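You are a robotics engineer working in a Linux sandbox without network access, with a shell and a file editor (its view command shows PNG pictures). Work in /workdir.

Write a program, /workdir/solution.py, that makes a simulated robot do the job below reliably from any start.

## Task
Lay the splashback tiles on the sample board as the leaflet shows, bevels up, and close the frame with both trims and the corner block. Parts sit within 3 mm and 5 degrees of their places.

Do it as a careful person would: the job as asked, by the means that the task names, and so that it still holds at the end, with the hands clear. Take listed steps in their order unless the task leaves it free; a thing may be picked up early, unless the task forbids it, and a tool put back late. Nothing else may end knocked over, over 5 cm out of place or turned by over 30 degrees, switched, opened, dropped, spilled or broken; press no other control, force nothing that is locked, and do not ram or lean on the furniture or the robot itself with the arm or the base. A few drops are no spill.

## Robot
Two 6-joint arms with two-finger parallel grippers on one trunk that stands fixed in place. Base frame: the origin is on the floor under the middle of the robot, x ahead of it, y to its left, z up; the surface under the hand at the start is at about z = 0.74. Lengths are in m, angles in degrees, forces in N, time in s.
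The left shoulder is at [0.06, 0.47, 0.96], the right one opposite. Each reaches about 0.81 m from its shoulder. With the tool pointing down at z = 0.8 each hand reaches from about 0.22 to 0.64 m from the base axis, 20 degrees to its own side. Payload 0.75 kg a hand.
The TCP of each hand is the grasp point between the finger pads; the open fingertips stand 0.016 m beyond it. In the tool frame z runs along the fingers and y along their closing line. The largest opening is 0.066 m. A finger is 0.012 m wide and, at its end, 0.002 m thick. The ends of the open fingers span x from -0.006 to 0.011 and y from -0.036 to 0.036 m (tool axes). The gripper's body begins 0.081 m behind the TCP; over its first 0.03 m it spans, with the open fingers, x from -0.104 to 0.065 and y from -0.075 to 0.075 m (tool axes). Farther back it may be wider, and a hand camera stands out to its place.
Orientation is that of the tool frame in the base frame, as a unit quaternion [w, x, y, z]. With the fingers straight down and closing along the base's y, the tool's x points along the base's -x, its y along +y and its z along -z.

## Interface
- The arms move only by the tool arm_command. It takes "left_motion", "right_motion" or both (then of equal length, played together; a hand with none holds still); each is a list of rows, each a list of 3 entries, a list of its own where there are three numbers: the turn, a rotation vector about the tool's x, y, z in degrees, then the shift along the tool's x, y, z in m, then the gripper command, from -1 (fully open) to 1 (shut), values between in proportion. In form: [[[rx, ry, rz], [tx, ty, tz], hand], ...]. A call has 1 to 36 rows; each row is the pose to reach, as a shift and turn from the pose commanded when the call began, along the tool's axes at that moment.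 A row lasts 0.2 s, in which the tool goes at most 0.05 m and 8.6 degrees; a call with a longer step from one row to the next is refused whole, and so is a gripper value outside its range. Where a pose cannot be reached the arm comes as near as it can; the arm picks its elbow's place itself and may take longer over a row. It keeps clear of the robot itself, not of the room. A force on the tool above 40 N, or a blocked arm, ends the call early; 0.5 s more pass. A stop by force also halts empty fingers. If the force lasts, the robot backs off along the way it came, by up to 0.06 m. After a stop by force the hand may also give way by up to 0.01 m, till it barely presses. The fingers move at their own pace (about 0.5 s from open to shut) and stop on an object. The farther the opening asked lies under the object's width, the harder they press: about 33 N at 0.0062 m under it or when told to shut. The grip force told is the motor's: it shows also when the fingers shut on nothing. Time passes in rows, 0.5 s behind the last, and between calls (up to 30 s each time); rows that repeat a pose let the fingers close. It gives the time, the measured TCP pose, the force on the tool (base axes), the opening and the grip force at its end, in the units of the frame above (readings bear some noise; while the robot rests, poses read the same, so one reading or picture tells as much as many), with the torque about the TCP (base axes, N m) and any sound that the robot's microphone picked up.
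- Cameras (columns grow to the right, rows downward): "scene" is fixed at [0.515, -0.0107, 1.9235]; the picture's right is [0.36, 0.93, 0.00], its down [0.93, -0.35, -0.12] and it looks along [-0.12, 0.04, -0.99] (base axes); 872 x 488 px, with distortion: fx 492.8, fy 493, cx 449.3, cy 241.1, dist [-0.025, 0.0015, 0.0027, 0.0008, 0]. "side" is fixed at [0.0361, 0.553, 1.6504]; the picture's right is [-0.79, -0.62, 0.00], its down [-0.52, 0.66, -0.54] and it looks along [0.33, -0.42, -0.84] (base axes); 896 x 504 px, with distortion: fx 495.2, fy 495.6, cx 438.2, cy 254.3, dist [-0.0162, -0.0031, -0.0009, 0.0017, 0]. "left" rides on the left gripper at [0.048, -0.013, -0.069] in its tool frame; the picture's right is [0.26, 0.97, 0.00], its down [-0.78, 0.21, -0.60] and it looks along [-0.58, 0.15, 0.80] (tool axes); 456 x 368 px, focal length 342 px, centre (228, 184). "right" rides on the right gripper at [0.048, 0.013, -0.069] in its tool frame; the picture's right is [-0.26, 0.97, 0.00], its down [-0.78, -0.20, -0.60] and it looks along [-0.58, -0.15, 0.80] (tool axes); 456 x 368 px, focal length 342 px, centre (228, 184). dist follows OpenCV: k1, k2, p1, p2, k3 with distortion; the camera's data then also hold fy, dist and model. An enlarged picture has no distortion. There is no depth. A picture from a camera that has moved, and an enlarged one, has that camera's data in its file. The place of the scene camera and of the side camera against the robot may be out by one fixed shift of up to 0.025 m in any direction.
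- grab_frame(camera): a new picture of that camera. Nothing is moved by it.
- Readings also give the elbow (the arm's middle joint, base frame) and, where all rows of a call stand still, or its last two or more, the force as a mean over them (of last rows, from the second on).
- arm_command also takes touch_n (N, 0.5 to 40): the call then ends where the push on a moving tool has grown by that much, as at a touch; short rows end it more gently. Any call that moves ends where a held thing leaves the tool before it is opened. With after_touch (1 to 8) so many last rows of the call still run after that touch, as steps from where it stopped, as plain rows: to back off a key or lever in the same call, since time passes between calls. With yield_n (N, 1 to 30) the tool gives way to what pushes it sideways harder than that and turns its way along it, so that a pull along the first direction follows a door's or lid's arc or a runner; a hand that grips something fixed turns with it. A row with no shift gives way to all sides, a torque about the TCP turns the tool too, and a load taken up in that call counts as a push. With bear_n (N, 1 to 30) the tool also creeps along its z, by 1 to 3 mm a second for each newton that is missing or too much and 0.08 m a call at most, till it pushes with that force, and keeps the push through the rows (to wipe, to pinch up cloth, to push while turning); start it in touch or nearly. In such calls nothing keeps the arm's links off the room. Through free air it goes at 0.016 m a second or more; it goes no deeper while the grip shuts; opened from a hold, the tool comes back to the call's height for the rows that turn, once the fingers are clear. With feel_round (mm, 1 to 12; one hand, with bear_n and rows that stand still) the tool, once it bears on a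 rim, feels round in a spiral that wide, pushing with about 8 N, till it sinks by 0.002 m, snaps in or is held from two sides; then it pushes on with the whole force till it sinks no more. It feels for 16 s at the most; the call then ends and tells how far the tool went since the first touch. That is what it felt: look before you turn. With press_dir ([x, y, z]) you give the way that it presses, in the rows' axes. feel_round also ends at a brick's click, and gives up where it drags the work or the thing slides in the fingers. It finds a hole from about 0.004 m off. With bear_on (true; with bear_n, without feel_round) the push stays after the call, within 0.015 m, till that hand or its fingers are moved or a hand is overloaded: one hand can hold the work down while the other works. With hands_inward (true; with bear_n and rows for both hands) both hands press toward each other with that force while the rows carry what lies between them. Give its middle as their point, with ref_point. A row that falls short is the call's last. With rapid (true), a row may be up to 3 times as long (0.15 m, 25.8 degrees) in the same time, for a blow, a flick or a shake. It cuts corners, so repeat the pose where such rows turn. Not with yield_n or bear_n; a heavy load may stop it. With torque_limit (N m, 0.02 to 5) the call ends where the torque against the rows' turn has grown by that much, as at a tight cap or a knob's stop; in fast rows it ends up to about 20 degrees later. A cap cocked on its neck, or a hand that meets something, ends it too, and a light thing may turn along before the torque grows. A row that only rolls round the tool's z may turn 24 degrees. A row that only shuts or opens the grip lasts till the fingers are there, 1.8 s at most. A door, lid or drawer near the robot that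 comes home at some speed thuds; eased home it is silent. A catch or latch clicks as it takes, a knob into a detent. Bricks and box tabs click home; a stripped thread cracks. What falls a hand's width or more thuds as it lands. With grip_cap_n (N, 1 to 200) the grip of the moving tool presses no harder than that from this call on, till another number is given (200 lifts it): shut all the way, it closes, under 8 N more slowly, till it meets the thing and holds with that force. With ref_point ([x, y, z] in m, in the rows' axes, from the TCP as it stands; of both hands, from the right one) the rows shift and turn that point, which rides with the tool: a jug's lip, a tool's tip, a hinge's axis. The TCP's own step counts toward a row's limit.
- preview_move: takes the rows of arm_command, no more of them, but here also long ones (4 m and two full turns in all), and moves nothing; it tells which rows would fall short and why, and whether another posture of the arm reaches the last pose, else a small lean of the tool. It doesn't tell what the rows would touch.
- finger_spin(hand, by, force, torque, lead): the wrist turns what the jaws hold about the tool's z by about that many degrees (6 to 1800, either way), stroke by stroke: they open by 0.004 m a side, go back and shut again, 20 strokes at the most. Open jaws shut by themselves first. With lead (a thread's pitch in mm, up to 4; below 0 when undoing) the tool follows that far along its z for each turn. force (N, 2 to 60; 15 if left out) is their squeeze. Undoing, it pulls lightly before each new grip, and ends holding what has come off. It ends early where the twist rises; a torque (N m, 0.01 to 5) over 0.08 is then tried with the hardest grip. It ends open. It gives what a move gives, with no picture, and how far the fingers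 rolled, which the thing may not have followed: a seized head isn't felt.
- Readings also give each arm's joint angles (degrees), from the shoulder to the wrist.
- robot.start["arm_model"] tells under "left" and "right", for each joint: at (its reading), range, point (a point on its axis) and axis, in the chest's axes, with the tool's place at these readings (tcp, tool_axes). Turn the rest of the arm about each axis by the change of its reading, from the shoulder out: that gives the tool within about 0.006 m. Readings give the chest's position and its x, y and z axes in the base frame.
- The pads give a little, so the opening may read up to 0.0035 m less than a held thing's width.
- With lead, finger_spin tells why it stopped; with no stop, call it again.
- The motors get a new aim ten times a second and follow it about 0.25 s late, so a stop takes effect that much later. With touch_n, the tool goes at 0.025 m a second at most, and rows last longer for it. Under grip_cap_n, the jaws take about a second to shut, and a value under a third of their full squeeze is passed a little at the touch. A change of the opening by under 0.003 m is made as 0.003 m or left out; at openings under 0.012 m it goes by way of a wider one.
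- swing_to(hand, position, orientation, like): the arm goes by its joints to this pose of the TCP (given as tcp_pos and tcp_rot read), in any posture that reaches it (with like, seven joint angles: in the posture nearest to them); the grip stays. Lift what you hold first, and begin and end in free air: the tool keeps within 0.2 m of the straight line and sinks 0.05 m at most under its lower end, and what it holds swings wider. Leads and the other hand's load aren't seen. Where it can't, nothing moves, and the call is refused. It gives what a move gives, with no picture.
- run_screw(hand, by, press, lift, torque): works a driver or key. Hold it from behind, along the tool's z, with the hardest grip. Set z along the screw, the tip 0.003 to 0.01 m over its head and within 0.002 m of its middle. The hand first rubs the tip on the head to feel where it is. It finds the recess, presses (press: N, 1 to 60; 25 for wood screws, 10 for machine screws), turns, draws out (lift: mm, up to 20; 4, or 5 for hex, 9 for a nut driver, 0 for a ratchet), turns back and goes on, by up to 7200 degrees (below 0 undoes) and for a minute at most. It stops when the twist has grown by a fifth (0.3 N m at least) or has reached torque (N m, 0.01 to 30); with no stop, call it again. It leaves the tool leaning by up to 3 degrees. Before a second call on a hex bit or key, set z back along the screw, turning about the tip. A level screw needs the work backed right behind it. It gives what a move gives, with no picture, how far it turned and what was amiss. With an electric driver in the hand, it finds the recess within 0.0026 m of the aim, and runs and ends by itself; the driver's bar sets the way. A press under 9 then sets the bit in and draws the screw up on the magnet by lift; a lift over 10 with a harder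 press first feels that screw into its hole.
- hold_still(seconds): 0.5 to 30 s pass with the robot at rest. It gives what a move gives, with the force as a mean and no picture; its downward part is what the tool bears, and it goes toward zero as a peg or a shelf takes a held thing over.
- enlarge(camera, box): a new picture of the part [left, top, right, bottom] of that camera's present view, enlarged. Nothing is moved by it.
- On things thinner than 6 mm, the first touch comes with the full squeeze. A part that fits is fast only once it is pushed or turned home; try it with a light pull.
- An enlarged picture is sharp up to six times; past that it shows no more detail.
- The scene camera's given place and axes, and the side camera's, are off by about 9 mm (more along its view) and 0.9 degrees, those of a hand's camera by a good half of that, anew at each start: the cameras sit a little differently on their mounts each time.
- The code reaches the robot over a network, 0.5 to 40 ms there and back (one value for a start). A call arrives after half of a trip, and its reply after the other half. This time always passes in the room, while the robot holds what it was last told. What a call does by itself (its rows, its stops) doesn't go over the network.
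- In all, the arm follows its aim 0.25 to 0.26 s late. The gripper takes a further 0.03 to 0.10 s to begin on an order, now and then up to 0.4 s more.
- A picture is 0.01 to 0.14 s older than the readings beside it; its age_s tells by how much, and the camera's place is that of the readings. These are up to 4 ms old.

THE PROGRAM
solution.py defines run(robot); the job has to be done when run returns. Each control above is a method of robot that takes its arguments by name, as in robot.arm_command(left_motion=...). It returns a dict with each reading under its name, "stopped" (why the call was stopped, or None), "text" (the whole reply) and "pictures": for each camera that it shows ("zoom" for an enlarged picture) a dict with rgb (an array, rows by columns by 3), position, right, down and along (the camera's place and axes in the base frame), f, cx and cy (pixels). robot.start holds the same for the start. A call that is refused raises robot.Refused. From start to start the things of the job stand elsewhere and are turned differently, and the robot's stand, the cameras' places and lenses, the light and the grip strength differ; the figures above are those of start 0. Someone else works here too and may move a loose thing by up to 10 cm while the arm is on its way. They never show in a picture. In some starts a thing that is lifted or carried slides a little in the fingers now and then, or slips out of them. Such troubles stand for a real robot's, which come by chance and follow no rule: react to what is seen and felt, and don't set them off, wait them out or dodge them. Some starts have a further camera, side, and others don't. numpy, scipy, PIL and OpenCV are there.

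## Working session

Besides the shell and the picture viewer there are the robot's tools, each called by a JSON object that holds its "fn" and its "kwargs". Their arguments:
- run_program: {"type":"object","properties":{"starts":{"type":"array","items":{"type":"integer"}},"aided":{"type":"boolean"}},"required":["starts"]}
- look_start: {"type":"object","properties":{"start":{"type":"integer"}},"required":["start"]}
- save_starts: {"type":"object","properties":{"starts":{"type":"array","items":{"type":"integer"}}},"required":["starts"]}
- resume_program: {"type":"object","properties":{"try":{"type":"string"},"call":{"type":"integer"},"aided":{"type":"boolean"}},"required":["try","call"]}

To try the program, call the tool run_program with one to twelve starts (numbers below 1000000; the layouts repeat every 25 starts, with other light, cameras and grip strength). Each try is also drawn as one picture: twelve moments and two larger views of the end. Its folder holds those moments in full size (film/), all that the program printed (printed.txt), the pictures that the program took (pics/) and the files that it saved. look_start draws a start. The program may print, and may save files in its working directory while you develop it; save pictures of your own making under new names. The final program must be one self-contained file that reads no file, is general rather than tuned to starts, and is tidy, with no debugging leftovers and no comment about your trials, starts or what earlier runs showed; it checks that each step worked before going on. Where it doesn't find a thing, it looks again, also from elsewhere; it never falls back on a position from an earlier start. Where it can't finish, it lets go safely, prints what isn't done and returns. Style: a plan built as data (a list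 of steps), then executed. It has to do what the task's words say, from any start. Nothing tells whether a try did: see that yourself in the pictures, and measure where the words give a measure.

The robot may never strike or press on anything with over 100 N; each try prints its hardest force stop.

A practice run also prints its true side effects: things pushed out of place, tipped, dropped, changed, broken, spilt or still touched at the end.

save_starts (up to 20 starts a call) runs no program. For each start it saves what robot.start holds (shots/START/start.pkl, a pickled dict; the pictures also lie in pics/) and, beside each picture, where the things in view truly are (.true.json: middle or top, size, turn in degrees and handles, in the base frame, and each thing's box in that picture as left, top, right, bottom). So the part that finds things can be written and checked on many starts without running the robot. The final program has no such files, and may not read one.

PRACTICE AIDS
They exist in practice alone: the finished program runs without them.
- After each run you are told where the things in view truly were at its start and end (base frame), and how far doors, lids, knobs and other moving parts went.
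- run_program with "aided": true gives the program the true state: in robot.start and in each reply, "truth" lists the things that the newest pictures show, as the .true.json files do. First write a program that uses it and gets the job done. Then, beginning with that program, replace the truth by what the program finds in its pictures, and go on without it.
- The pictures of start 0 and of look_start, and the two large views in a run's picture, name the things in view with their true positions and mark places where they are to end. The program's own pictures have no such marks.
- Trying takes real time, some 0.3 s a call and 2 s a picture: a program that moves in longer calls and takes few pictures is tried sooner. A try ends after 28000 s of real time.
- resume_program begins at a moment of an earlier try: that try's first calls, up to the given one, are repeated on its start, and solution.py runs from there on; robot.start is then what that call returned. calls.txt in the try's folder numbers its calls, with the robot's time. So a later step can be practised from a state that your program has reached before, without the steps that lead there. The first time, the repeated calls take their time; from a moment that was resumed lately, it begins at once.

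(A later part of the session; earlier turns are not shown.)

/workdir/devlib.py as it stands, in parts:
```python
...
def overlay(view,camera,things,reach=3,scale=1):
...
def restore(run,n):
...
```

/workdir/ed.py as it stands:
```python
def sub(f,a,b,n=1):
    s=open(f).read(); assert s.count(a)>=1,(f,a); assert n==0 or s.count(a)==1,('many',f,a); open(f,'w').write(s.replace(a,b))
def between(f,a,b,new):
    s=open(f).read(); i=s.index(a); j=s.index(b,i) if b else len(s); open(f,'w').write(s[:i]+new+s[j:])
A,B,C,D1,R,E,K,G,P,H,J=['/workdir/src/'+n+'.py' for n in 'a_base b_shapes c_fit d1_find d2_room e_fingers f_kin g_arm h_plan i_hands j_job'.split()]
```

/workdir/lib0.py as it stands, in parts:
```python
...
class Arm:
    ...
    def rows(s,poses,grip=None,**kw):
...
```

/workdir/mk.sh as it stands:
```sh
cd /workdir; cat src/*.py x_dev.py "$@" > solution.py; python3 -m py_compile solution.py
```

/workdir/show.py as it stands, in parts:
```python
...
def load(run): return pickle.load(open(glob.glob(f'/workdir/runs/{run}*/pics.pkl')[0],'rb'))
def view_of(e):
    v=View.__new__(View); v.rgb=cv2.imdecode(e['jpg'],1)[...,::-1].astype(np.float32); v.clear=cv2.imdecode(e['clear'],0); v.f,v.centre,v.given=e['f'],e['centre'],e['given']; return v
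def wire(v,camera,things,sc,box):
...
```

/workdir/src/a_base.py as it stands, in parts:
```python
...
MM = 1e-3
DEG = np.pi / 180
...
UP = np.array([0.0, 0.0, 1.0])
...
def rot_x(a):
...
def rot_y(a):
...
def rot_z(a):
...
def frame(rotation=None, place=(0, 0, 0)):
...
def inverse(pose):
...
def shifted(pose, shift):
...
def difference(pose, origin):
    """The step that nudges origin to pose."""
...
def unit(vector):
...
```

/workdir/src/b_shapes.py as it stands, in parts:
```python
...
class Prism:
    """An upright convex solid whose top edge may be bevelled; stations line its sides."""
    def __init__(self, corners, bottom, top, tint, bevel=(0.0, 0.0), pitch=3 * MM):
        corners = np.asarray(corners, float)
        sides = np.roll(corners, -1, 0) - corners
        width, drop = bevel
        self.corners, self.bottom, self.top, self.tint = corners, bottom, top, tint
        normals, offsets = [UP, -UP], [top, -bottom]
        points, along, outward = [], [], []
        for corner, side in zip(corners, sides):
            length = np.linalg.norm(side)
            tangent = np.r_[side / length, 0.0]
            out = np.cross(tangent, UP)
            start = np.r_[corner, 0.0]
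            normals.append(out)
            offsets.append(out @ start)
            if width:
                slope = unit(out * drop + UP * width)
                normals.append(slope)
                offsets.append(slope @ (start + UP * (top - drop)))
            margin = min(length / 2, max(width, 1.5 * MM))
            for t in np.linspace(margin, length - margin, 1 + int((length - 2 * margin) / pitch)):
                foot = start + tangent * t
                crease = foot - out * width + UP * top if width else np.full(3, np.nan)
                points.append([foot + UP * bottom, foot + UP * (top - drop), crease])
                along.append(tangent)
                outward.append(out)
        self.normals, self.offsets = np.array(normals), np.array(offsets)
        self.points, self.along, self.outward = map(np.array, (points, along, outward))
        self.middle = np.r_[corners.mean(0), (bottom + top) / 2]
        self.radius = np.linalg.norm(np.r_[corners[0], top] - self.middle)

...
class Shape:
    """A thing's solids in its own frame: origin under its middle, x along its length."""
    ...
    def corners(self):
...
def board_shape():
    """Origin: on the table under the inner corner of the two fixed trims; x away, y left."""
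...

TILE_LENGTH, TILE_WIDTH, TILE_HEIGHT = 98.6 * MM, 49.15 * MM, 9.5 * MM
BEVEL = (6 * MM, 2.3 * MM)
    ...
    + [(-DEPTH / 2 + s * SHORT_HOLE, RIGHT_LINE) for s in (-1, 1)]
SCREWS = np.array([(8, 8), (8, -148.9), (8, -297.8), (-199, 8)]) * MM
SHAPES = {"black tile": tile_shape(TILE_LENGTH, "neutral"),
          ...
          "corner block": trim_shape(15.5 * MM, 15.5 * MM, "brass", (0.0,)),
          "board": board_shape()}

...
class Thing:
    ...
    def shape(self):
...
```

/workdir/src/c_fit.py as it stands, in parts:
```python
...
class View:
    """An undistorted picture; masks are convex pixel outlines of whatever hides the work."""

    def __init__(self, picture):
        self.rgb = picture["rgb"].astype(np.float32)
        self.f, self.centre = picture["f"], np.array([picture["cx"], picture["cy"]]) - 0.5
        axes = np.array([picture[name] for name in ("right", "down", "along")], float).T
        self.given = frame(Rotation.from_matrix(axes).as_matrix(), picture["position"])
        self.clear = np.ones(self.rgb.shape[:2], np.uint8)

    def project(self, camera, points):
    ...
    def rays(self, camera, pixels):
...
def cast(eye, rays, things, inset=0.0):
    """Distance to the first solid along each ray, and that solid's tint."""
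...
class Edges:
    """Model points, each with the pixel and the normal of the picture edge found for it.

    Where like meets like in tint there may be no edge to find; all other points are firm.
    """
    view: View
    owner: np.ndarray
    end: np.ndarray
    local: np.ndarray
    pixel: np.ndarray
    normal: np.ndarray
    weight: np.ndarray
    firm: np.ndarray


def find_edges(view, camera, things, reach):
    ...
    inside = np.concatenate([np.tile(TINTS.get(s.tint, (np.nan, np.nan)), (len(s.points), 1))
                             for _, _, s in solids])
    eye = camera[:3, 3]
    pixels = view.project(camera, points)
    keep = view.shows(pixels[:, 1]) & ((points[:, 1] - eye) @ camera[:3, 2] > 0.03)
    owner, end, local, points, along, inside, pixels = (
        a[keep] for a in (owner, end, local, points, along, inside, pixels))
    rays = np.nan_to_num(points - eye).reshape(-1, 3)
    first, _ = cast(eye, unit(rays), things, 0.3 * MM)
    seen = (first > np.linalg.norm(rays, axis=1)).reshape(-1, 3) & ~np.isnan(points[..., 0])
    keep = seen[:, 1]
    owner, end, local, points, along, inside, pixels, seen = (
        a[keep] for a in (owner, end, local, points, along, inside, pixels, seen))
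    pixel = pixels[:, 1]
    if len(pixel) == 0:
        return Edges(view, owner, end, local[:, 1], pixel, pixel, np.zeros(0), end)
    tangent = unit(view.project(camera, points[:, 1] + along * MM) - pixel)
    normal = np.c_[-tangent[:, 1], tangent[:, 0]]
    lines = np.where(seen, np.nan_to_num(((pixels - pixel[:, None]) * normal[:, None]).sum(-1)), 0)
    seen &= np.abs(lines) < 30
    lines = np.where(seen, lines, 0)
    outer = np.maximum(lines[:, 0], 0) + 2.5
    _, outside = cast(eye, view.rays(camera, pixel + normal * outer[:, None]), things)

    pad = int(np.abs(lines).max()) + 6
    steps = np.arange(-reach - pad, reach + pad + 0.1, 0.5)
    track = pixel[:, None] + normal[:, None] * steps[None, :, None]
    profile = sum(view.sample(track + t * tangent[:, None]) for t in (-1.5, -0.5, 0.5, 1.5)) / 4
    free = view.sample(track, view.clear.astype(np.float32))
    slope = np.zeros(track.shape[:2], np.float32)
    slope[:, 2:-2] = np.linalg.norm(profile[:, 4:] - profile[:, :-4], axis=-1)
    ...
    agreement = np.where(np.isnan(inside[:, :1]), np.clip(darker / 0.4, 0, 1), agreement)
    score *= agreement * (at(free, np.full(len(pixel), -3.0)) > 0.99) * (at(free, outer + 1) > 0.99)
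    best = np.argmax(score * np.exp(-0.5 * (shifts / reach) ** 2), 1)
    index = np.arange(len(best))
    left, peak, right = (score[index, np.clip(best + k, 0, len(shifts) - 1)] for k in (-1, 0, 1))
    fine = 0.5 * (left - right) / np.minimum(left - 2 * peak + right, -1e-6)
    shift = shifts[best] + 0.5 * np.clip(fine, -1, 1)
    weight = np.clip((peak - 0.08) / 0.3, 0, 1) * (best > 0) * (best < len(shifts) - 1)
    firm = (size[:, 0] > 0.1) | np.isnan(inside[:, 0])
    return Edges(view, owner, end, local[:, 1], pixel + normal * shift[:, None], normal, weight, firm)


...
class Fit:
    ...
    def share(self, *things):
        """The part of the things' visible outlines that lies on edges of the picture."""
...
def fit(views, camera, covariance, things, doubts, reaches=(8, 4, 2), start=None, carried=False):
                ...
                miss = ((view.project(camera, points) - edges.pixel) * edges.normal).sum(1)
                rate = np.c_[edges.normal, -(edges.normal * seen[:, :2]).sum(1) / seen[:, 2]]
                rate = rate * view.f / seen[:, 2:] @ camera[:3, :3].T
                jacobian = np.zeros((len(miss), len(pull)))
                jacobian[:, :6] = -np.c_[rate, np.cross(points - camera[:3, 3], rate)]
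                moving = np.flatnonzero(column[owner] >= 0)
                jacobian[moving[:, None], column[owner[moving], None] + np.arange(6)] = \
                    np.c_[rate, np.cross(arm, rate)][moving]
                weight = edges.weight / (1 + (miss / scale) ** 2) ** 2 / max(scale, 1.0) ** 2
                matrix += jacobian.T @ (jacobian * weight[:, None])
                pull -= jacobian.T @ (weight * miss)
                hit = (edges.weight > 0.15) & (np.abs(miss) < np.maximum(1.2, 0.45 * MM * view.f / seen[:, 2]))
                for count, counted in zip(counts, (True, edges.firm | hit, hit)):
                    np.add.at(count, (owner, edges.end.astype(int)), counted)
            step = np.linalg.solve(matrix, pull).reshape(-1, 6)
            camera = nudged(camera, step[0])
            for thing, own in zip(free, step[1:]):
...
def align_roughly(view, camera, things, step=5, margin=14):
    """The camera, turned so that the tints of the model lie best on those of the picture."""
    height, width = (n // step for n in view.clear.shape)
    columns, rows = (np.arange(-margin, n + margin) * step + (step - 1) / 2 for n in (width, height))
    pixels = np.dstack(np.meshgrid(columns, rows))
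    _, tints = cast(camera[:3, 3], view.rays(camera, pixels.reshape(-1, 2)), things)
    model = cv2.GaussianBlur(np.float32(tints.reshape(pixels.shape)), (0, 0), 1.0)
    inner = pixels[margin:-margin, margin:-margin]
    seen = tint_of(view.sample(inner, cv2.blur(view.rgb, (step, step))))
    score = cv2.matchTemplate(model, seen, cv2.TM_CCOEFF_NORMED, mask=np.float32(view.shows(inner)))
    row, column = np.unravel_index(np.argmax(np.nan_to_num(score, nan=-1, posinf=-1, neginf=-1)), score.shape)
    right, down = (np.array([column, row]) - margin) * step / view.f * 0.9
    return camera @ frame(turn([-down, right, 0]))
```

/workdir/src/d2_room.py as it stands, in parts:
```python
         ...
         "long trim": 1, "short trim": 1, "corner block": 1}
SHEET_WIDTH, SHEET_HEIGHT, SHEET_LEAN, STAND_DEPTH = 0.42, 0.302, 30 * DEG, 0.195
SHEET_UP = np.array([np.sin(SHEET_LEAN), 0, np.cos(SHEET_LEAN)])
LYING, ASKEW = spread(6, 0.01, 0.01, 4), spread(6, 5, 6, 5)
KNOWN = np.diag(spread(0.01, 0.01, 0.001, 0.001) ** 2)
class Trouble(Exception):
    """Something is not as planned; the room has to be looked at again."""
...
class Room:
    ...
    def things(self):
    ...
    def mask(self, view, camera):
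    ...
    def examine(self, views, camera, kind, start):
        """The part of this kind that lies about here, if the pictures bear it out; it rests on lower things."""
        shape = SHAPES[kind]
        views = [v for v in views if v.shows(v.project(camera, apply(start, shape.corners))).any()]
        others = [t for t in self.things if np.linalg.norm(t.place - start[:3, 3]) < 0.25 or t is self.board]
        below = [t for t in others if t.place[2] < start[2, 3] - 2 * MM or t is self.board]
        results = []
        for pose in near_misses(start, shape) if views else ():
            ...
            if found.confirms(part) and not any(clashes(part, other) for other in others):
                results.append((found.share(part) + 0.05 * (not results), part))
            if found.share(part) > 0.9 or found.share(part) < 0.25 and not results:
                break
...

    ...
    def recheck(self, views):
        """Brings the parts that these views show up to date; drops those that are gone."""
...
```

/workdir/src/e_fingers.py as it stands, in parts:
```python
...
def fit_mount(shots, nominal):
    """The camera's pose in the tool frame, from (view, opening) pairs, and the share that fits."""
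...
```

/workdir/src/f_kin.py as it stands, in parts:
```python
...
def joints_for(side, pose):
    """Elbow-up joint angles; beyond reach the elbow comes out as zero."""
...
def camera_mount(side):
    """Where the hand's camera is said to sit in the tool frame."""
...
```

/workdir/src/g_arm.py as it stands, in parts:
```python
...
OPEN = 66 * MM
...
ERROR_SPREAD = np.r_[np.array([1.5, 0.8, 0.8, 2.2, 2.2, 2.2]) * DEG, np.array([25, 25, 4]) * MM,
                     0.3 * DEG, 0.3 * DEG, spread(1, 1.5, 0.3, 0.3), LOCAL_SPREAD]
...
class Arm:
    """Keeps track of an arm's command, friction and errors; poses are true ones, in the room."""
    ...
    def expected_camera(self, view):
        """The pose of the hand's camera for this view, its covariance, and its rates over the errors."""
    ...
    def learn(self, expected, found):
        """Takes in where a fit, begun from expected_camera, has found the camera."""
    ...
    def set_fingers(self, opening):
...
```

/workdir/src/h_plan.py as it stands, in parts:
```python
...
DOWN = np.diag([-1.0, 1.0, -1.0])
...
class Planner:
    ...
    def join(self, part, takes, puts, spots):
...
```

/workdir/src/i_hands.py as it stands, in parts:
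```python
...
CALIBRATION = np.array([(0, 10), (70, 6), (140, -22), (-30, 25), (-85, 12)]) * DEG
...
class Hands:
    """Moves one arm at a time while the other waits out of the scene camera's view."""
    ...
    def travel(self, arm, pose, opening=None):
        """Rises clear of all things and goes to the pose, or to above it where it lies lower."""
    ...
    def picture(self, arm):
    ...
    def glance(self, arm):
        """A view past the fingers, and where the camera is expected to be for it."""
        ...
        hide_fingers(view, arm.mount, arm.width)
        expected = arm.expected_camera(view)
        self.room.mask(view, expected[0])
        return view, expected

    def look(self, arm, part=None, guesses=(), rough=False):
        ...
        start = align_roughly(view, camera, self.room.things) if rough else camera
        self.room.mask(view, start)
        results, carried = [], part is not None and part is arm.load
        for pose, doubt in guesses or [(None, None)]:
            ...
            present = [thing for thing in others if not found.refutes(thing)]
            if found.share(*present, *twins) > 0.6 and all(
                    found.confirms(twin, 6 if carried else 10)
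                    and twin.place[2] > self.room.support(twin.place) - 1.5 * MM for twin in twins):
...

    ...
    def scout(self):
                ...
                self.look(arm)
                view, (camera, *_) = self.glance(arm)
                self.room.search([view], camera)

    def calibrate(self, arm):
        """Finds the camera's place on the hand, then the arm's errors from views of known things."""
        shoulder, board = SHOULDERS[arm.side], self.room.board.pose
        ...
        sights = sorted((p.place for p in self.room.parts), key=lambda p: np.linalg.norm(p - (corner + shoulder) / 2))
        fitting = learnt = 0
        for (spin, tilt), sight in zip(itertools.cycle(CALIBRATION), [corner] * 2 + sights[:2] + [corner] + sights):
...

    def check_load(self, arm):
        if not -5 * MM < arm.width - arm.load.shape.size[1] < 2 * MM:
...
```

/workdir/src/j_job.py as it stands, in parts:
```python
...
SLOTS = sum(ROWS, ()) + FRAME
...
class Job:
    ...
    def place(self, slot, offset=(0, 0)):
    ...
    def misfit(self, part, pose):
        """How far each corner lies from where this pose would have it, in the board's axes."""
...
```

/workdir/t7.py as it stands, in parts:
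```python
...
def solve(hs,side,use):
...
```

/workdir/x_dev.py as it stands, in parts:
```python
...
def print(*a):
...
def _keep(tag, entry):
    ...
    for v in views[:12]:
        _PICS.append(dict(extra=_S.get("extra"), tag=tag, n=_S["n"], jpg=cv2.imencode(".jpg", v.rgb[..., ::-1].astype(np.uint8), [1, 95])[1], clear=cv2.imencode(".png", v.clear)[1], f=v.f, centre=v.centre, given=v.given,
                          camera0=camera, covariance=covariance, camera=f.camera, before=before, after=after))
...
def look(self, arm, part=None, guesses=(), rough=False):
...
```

```bash
cd /workdir && grep -c "refuted.*board" runs/02[123]*/trace.txt; python3 - <<'E'
from ed import *
sub(B,"        self.radius = np.linalg.norm(np.r_[corners[0], top] - self.middle)","        self.radius = np.linalg.norm(np.c_[corners, np.full(len(corners), top)] - self.middle, axis=1).max()")
sub(B,'''SCREWS = np.array(''','''SHEET_WIDTH, SHEET_HEIGHT, SHEET_LEAN, STAND_DEPTH = 0.42, 0.302, 30 * DEG, 0.195
SHEET_UP = np.array([np.sin(SHEET_LEAN), 0, np.cos(SHEET_LEAN)])
SCREWS = np.array(''')
sub(R,'''SHEET_WIDTH, SHEET_HEIGHT, SHEET_LEAN, STAND_DEPTH = 0.42, 0.302, 30 * DEG, 0.195
SHEET_UP = np.array([np.sin(SHEET_LEAN), 0, np.cos(SHEET_LEAN)])
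''','')
sub(B,'''          "board": board_shape()}''','''          "board": board_shape(),
          "leaflet": leaflet_shape()}''')
sub(B,'''TILE_LENGTH, TILE_WIDTH, TILE_HEIGHT =''','''def leaflet_shape():
    """The sheet on its stand, as a wedge: x away, y up, z to the right."""
    side = [(0, 0), (STAND_DEPTH, 0), SHEET_HEIGHT * SHEET_UP[::2]]
    return Shape([Prism(side, -SHEET_WIDTH / 2, SHEET_WIDTH / 2, "neutral")], (STAND_DEPTH, SHEET_HEIGHT, SHEET_WIDTH))


TILE_LENGTH, TILE_WIDTH, TILE_HEIGHT =''')
sub(C,'''    """An undistorted picture; masks are convex pixel outlines of whatever hides the work."""
''','''    """An undistorted picture, the pixels of it that are of use, and screens that may hide the work."""
''')
sub(C,'''        self.clear = np.ones(self.rgb.shape[:2], np.uint8)
''','''        self.clear, self.screens = np.ones(self.rgb.shape[:2], np.uint8), []
''')
sub(C,"cast(eye, unit(rays), things, 0.3 * MM)","cast(eye, unit(rays), things + view.screens, 0.3 * MM)")
sub(C,"pixel + normal * outer[:, None]), things)","pixel + normal * outer[:, None]), things + view.screens)")
sub(C,"pixels.reshape(-1, 2)), things)","pixels.reshape(-1, 2)), things + view.screens)")
sub(H,'''        expected = arm.expected_camera(view)
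        self.room.mask(view, expected[0])
        return view, expected
''','''        view.screens = [Thing("leaflet", self.room.leaflet @ frame(rot_x(90 * DEG)))]
        return view, arm.expected_camera(view)
''')
sub(H,'''        self.room.mask(view, start)
''','')
sub(H,'''                view, (camera, *_) = self.glance(arm)
''','''                view, (camera, *_) = self.glance(arm)
                self.room.mask(view, camera)
''')
sub(H,'''            if found.share(*present, *twins) > 0.6 and all(
''','''            surprise = difference(found.camera, camera)
            plausible = surprise @ np.linalg.solve(covariance, surprise) < 20 and others[0] in present
            if plausible and found.share(*present, *twins) > 0.6 and all(
''')
between(H,'''        fitting = learnt = 0''','''    def check_load''','''        fitting, agreed = 0, []
        for (spin, tilt), sight in zip(itertools.cycle(CALIBRATION), [corner] * 2 + sights[:2] + [corner] + sights):
            if agreed.count(False) == 2 or not any(agreed):
                arm.doubt, agreed = np.diag(ERROR_SPREAD ** 2), []
            rotation = rot_z(np.arctan2(*(sight - shoulder)[1::-1]) + spin) @ rot_y(-tilt) @ DOWN
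            lookout = self.planner.lookout(arm, rotation, sight, 0.12 if agreed else 0.2)
            if lookout is None:
                continue
            self.travel(arm, lookout, OPEN)
            if fitting < 0.7:
                shots = []
                for opening in (OPEN / 2, OPEN):
                    arm.set_fingers(opening)
                    shots.append((self.picture(arm), arm.width))
                arm.mount, fitting = fit_mount(shots, camera_mount(arm.side))
            agreed.append(fitting >= 0.7 and self.look(arm, rough=True))
            if sum(agreed) == len(CALIBRATION):
                arm.calibrated = True
                return
        raise Trouble(f"the {arm.side} arm cannot be calibrated")

''')
sub(H,'''"""Finds the camera's place on the hand, then the arm's errors from views of known things."""''','''"""Finds the camera's place on the hand, then the arm's errors from views that agree with each other."""''')
sub('show.py',"v.f,v.centre,v.given=e['f'],e['centre'],e['given']; return v","v.f,v.centre,v.given=e['f'],e['centre'],e['given']; v.screens=[Thing(*t) for t in e.get('screens',[])]; return v")
sub('x_dev.py','''_PICS.append(dict(extra=_S.get("extra"),''','''_PICS.append(dict(screens=[(t.kind, t.pose) for t in v.screens], extra=_S.get("extra"),''')
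E
cat > t30.py <<'E'
# replay the logged calibration looks of a run through Hands.look
from show import *
import sys
for run in sys.argv[1:]:
    L=load(run); n=min(int(f[-8:-4]) for f in glob.glob(f'runs/{run}*/state*.pkl')); J=restore(run,n)
    for arm in J.hands.arms[::-1]:
        out=[]
        for e in [e for e in L if e['tag'].startswith('look '+arm.side)][:5]:
            arm.mount,arm.width,_=e['extra']; v=view_of(e); v.clear[:]=1
            arm.q=joints_for(arm.side,v.given@inverse(camera_mount(arm.side))); J.hands.picture=lambda a:v
            got=[]; old=arm.learn
            arm.learn=lambda ex,f:(got.append((ex,f)),Arm.learn(arm,ex,f))
            ok=J.hands.look(arm,rough=True)
            if ok:
                ex,f=got[0]; d=difference(f.camera,ex[0]); out.append('%.2f/%d d%.0f'%(f.share(*f.stations),sum(x.sum() for x in f.stations.values()),d@np.linalg.solve(ex[1],d)))
            else: out.append('FAIL')
        print(run,arm.side,out,(arm.errors[:6]/DEG).round(1))
E
python3 t30.py 023_start37 023_start31 023_start45 022 021 020
```

```text
runs/021_start12/trace.txt:0
runs/022_start3/trace.txt:0
runs/023_start31/trace.txt:0
runs/023_start37/trace.txt:2
runs/023_start45/trace.txt:0
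023_start37 right ['0.94/707 d3', '0.85/547 d1', '0.99/94 d0', '0.74/662 d2', '0.93/496 d0'] [-0.3 -0.1 -0.   2.3 -1.4 -2.4]
023_start37 left ['0.85/867 d4', '0.93/492 d2', '0.98/156 d5', '0.78/884 d1', '0.87/501 d1'] [ 1.6  0.  -0.1 -3.6  2.4  1. ]
023_start31 right ['0.89/842 d4', '0.89/578 d2', '0.96/139 d2', '0.90/440 d1', '0.87/529 d2'] [ 0.5  0.2  0.  -3.2  0.7 -0.8]
023_start31 left ['0.81/975 d6', '0.93/513 d2', '0.97/163 d2', '0.85/651 d4', '0.88/548 d3'] [ 1.3  0.3 -0.  -5.  -0.1  0.3]
023_start45 right ['0.92/909 d1', '0.85/503 d0', '0.99/74 d1', '0.87/320 d1', '0.87/412 d1'] [-0.2  0.1  0.3 -0.   0.6  0.2]
023_start45 left ['0.95/594 d1', '0.96/581 d0', '0.97/138 d1', '0.86/677 d0', '0.89/735 d2'] [ 0.2 -0.1  0.2 -1.9 -0.9 -0.6]
022 right ['0.87/557 d3', '0.91/514 d5', '0.97/141 d1', '0.95/310 d1', '0.87/525 d1'] [ 0.5  0.3 -0.8 -3.   1.1  3. ]
022 left ['0.82/769 d2', '0.94/461 d2', '0.99/170 d1', '0.81/769 d1', '0.91/547 d2'] [ 0.1 -0.2  0.1 -1.4  1.9 -1.9]
021 right ['0.96/809 d2', '0.94/467 d2', '0.97/113 d1', '0.69/654 d1', '0.92/467 d1'] [-1.2  0.1  0.2  2.3 -1.8 -2.2]
021 left ['0.87/814 d5', '0.91/507 d1', '1.00/164 d4', '0.79/843 d1', '0.88/528 d1'] [ 0.5 -0.1 -0.1 -3.5  2.4  0.9]
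020 right ['0.91/647 d2', '0.89/529 d1', '0.92/251 d0', '0.98/321 d0', '0.93/502 d1'] [ 0.4  0.2 -0.2 -2.8 -0.5 -0.5]
020 left ['0.87/859 d2', '0.95/464 d1', '0.95/168 d2', '0.72/1202 d3', '0.88/454 d1'] [ 0.1 -0.1 -0.3 -2.2  0.9  1.9]
```

```bash
cd /workdir && cat > t31.py <<'E'
# close-up of slots in the last survey (or at call n): t31.py RUN n slot...
from show import *
import sys
run=sys.argv[1]; L=load(run); n=int(sys.argv[2]) or max(e['n'] for e in L if e['tag']=='survey'); J=restore(run,n); rows=[]
for k in sys.argv[3:]:
    c=J.place(SLOTS[int(k)])[:3,3]+UP*0.008; ims=[]
    for e in L:
        if e['tag']=='survey' and e['n']==n:
            v=view_of(e); p=v.project(e['camera'],c).astype(int)
            if (p>-10).all() and (p<np.array(v.clear.shape[::-1])+10).all():
                r=75; sc=3; pad=lambda im,s:np.pad(im,((100*s,100*s),(100*s,100*s),(0,0)))[(p[1]+100-r)*s:(p[1]+100+r)*s,(p[0]+100-r)*s:(p[0]+100+r)*s]
                ims+=[pad(cv2.resize(v.rgb[...,::-1].astype(np.uint8),None,fx=sc,fy=sc,interpolation=cv2.INTER_CUBIC),sc),pad(overlay(v,e['camera'],J.room.things,2,sc),sc)]
    rows.append(np.hstack((ims+[ims[0]*0])[:3]))
cv2.imwrite('v/a.jpg',np.vstack(rows),[1,90])
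E
python3 t31.py 023_start31 0 3 2
```

```text
(no output)
```

View /workdir/v/a.jpg

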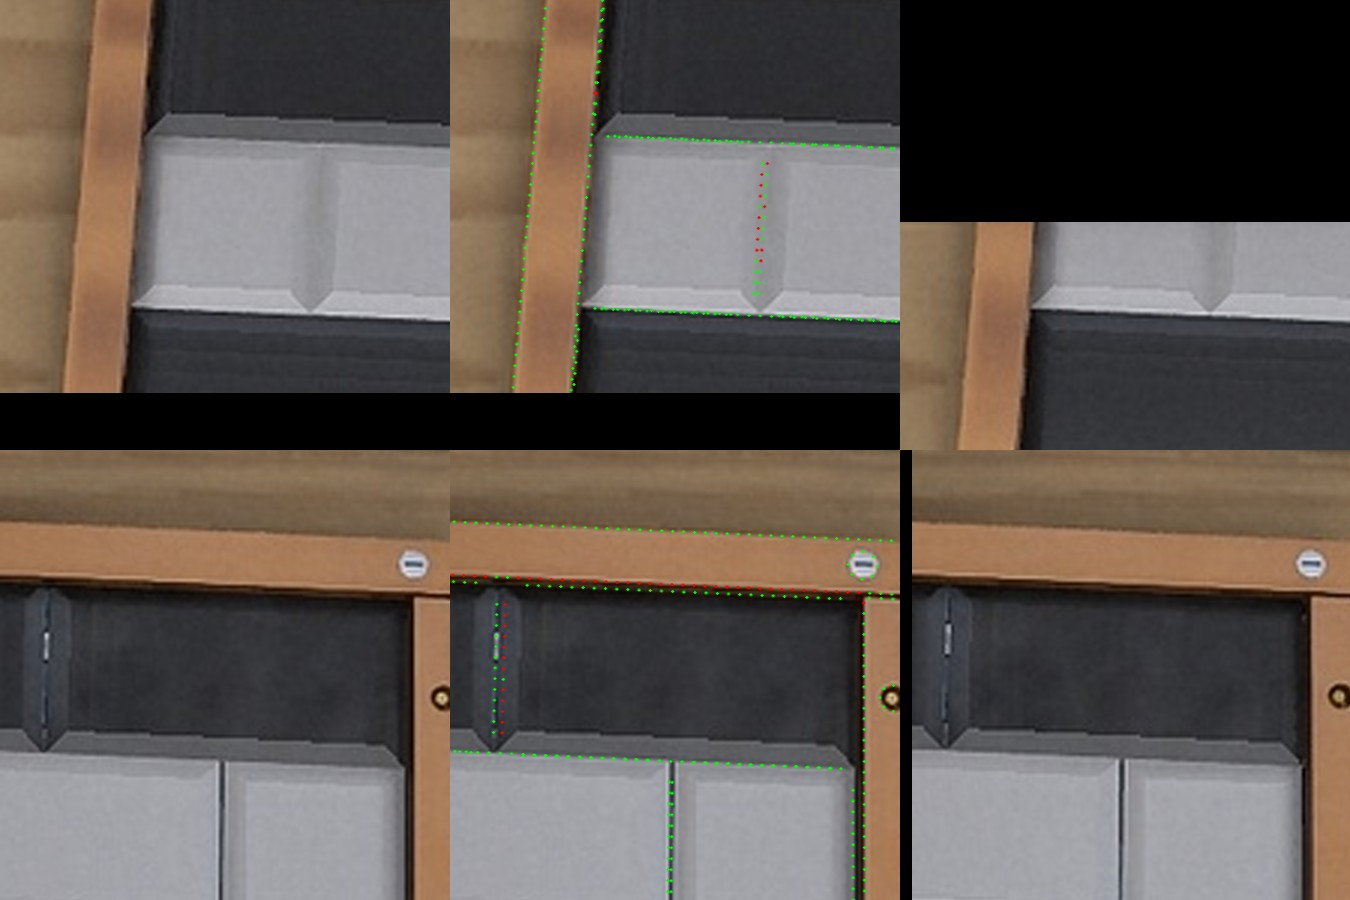

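```bash
cd /workdir && python3 - <<'E'
from ed import *
sub(C,'''    _, outside = cast(eye, view.rays(camera, pixel + normal * outer[:, None]), things + view.screens)
''','''    past = view.rays(camera, pixel + normal * outer[:, None])
    distance, outside = cast(eye, past, things + view.screens)
    abutting = eye[2] + past[:, 2] * distance > points[:, 0, 2] + 3 * MM
''')
sub(C,"    firm = (size[:, 0] > 0.1) | np.isnan(inside[:, 0])","    firm = (size[:, 0] > 0.1) & ~abutting | np.isnan(inside[:, 0])")
sub(C,"    Where like meets like in tint there may be no edge to find; all other points are firm.","    A seam, or a side seen against its own tint, may show no edge; all other points are firm.")
sub(R,"results.append((found.share(part) + 0.05 * (not results), part))","results.append((found.matched[part].sum() * (0.92 if results else 1), part))")
E
cat > t27.py <<'E'
# replay logged surveys from the state before them; prints range of each laid tile's estimate once it has been home
from show import *
import sys,re
for run in sys.argv[1:]:
  L=load(run)
  ns=sorted(int(f[-8:-4]) for f in glob.glob(f'runs/{run}*/state*.pkl'))
  def laid(J):
    out={}
    for k,slot in enumerate(SLOTS):
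        for p in J.room.parts:
            m=J.misfit(p,J.place(slot))/MM
            if p.kind==slot.kind and np.abs(m.mean(0)).max()<6: out[k]=m.mean(0)[:2]
    return out
  J=restore(run,ns[0]); H={}; low=17; ex=[0]; _ex=J.room.examine
  J.room.examine=lambda *a:(ex.__setitem__(0,ex[0]+1),_ex(*a))[1]
  for b in ns[1:]:
    views=[view_of(e) for e in L if e['tag']=='survey' and e['n']==b]
    K=restore(run,b)
    for p in K.room.parts:
        d=[np.linalg.norm(p.place-q.place) for q in J.room.parts if q.kind==p.kind]
        if d and min(d)>4*MM:
            gone=[q for q in J.room.parts if q.kind==p.kind and min([np.linalg.norm(q.place-r.place) for r in K.room.parts if r.kind==p.kind])>4*MM]
            if gone: gone[0].pose=shifted(p.pose,(0.001,-0.001,0))
    J.room.recheck(views); low=min(low,len(J.room.parts))
    for k,v in laid(J).items(): H.setdefault(k,[]).append(v)
  print(run,'least parts',low,'examines',ex[0],'of',len(ns))
  for k,v in H.items():
    y=np.array(v)[:,1]; s=[y[0]]
    for a in y:
        if abs(a-s[-1])>0.45: s.append(a)
    print('  ',k,'x %.1f y'%v[-1][0],' '.join('%.1f'%a for a in s[:16]),end=';')
  print()
E
(python3 t27.py 023_start31 022 > v/o1.txt &) ; python3 t27.py 023_start45 021 > v/o2.txt; while pgrep -f t27.py >/dev/null; do sleep 1; done; cat v/o1.txt v/o2.txt
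```

```text
023_start31 least parts 17 examines 2 of 73
   0 x 1.0 y -1.4 -0.8 0.4;   1 x 0.9 y -4.4 0.5 1.5 0.5;   2 x 0.8 y -2.0 -1.1 0.6 0.1 -1.1;   3 x 1.2 y 0.6 1.2 2.6 1.3;   4 x 1.4 y -2.4 1.0 1.7 2.6 3.3 1.5 2.4 2.9 1.7;   5 x 1.4 y -1.5 1.7;   6 x 1.3 y -1.2 1.4;   7 x 1.5 y -0.4 0.6 -1.0 0.5;   8 x 1.7 y -0.8 1.0;   9 x 1.5 y -3.5 1.2;   10 x 0.0 y 0.3 1.4 0.8;   13 x 1.6 y -2.6 1.6;   11 x 1.7 y -2.1 0.5 1.0;   12 x 1.7 y -1.3 1.3;   14 x -0.6 y 0.4 -0.1;   15 x -0.2 y -0.6;   16 x -0.6 y -0.3;
022 least parts 17 examines 42 of 53
   0 x 1.0 y 0.1 -1.2 0.4;   1 x 0.9 y -5.3 1.0 2.0 2.5 1.1;   2 x 0.9 y -1.2 1.7;   3 x 1.4 y -1.1 0.7;   4 x 1.5 y -2.1 1.6 1.0;   5 x 0.9 y -0.3;   6 x -0.0 y 0.3;
023_start45 least parts 17 examines 2 of 56
   0 x 0.9 y -0.9 -0.1 0.8;   1 x 1.0 y -0.5 1.4;   2 x 1.0 y 0.4;   3 x 0.8 y -0.8 0.9 2.2 3.4 1.6 0.7;   4 x 1.3 y -1.5 1.7 1.2;   5 x 1.4 y 0.7 1.8 1.3;   6 x 1.4 y -0.1 0.7 -0.1;   7 x 1.4 y -0.9 0.5;   8 x 1.7 y 1.2;   9 x 1.7 y -2.0 -1.4 0.3 1.2 0.6 0.1;   10 x -0.2 y 0.8;   13 x 0.1 y -2.1 -0.3 1.7 0.3;   11 x 1.9 y -1.1 1.0 0.3 1.8;   12 x 1.9 y -0.9 1.9;   14 x -0.2 y -0.1;   15 x 0.0 y -0.1;   16 x -0.1 y 0.3;
021 least parts 16 examines 5 of 61
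   0 x 0.9 y -0.7 0.7;   1 x 0.9 y 1.0;   2 x 0.9 y -1.9 -0.2;   3 x 1.2 y -1.1 1.0;   4 x 1.2 y -1.1 1.3;   5 x 1.2 y -2.3 0.1;   6 x 1.2 y -3.6 -1.0 0.5;   7 x 1.2 y -0.2;   8 x 1.2 y -2.0 0.4;   9 x 1.2 y -2.5 -0.1;   10 x 0.5 y 1.4 0.5;   13 x 0.9 y -2.9 -0.4;   11 x 1.1 y -1.1 -0.0;   12 x 1.1 y -2.0 -0.8;
```

```bash
cd /workdir && cp src/c_fit.py v/c_fit.bak && for th in 0.3 0.5; do cp v/c_fit.bak src/c_fit.py; python3 - <<E
from ed import *
sub(C,"weight = edges.weight / (1 + (miss / scale) ** 2) ** 2 / max(scale, 1.0) ** 2","""weight = edges.weight * (edges.firm | (edges.weight > $th))
                weight /= (1 + (miss / scale) ** 2) ** 2 * max(scale, 1.0) ** 2""")
E
echo "=== $th"; (python3 t27.py 023_start31 022 > v/o1.txt &) ; python3 t27.py 023_start45 021 > v/o2.txt; while pgrep -f t27.py >/dev/null; do sleep 1; done; cat v/o1.txt v/o2.txt | sed 's/   / /g'; done
```

```text
=== 0.3
023_start31 least parts 17 examines 4 of 73
 0 x 1.0 y -1.4 -0.8 0.4; 1 x 0.9 y -4.4 0.5 1.5 0.5; 2 x 0.8 y -2.0 -1.1 0.6 0.1 -1.1; 3 x 1.2 y 0.6 1.2 0.2 1.3 2.6 1.5 0.6 1.4 3.2 2.6; 4 x 1.4 y -2.4 1.0 1.7 2.9 1.5 1.9 1.5 2.0 2.5 2.0; 5 x 1.4 y -1.5 1.7; 6 x 1.3 y -1.2 1.4; 7 x 1.5 y -0.4 0.6 -1.0 0.5; 8 x 1.7 y -0.8 1.0; 9 x 1.5 y -3.5 1.2; 10 x 0.0 y 0.3 1.4; 13 x 1.6 y -2.6 1.6; 11 x 1.7 y -2.1 0.5 1.0; 12 x 1.7 y -1.2 1.3; 14 x -0.6 y 0.4 -0.1; 15 x -0.2 y -0.6; 16 x -0.6 y -0.3;
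022 least parts 17 examines 42 of 53
 0 x 1.0 y 0.1 -1.2 0.4; 1 x 0.9 y -5.3 1.0 2.0 2.5 1.1; 2 x 0.9 y -1.2 1.6; 3 x 1.4 y -1.1 0.7; 4 x 1.5 y -2.1 1.6 1.0; 5 x 0.9 y -0.3; 6 x -0.0 y 0.3;
023_start45 least parts 17 examines 2 of 56
 0 x 0.9 y -0.9 -0.1 0.8; 1 x 1.0 y -0.5 1.4; 2 x 1.0 y 0.4; 3 x 0.8 y -0.8 0.9 2.2 3.4 1.8 0.7; 4 x 1.3 y -1.5 1.7 1.2; 5 x 1.4 y 0.7 1.8 1.2 1.7; 6 x 1.4 y -0.1 0.6 -0.1; 7 x 1.4 y -0.9 0.5; 8 x 1.7 y 1.2; 9 x 1.7 y -2.0 -1.4 0.3 1.1 0.5; 10 x -0.2 y 0.8 1.4 0.7; 13 x 0.1 y -2.1 -0.3 1.7 0.2; 11 x 1.9 y -1.1 1.0 0.3 1.8; 12 x 1.9 y -0.9 2.0; 14 x -0.2 y -0.1; 15 x 0.0 y -0.1; 16 x -0.1 y 0.3;
021 least parts 16 examines 5 of 61
 0 x 0.9 y -0.7 0.7; 1 x 0.9 y 1.0; 2 x 0.9 y -1.9 -0.2; 3 x 1.2 y -1.1 1.0; 4 x 1.2 y -1.1 1.3; 5 x 1.2 y -2.3 0.1; 6 x 1.2 y -3.6 -1.0 0.5; 7 x 1.2 y -0.2; 8 x 1.2 y -2.0 0.4; 9 x 1.2 y -2.5 -0.1; 10 x 0.5 y 1.4 0.5; 13 x 0.9 y -2.9 -0.4; 11 x 1.1 y -1.1 -0.0; 12 x 1.1 y -2.0 -0.8;
=== 0.5
023_start31 least parts 17 examines 2 of 73
 0 x 1.0 y -1.4 -0.8 0.4; 1 x 0.9 y -4.4 0.5 1.5 0.4; 2 x 0.8 y -2.0 -1.1 0.6 0.1 -1.1; 3 x 1.2 y 0.6 1.2; 4 x 1.4 y -2.4 1.0 1.7 0.9; 5 x 1.4 y -1.5 1.6; 6 x 1.3 y -1.2 1.4; 7 x 1.5 y -0.4 0.6 -1.0 0.5; 8 x 1.7 y -0.8 1.0; 9 x 1.5 y -3.5 1.2; 10 x 0.0 y 0.3 1.4; 13 x 1.6 y -2.6 1.6; 11 x 1.7 y -2.1 0.4 1.1 0.5 1.0 0.3 1.1; 12 x 1.7 y -1.2 1.4; 14 x -0.6 y 0.4 -0.1; 15 x -0.2 y -0.6; 16 x -0.6 y -0.3;
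022 least parts 17 examines 42 of 53
 0 x 1.0 y 0.1 -1.2 0.4; 1 x 0.9 y -5.3 1.0 2.0 2.5 1.1; 2 x 0.9 y -1.2 1.7; 3 x 1.4 y -1.1 0.7; 4 x 1.5 y -2.1 1.6 1.0; 5 x 0.9 y -0.3; 6 x -0.0 y 0.3;
023_start45 least parts 17 examines 2 of 56
 0 x 0.9 y -0.9 -0.1 0.8; 1 x 1.0 y -0.5 1.4; 2 x 1.0 y 0.4; 3 x 0.8 y -0.8 0.9 2.2 3.4 1.8; 4 x 1.3 y -1.5 1.7 1.2; 5 x 1.4 y 0.7 1.7 1.1 1.7; 6 x 1.4 y -0.1 0.6 -0.1; 7 x 1.4 y -0.9 0.5; 8 x 1.7 y 1.2; 9 x 1.7 y -2.0 -1.4 0.3 1.2 0.5; 10 x -0.2 y 0.8 1.3; 13 x 0.1 y -2.1 -0.3 1.7 0.2; 11 x 1.9 y -1.1 1.0 0.3 2.0; 12 x 1.9 y -0.9 2.1; 14 x -0.2 y -0.1; 15 x 0.0 y -0.1; 16 x -0.1 y 0.3;
021 least parts 16 examines 5 of 61
 0 x 0.9 y -0.7 0.7; 1 x 0.9 y 1.0; 2 x 0.9 y -1.9 -0.2; 3 x 1.2 y -1.1 1.0; 4 x 1.2 y -1.1 1.3; 5 x 1.2 y -2.3 0.1; 6 x 1.2 y -3.6 -1.0 0.5; 7 x 1.2 y -0.2; 8 x 1.2 y -2.0 0.4; 9 x 1.2 y -2.5 -0.1; 10 x 0.5 y 1.4 0.5; 13 x 0.9 y -2.9 -0.4; 11 x 1.1 y -1.1 -0.0; 12 x 1.1 y -2.0 -0.8;
```

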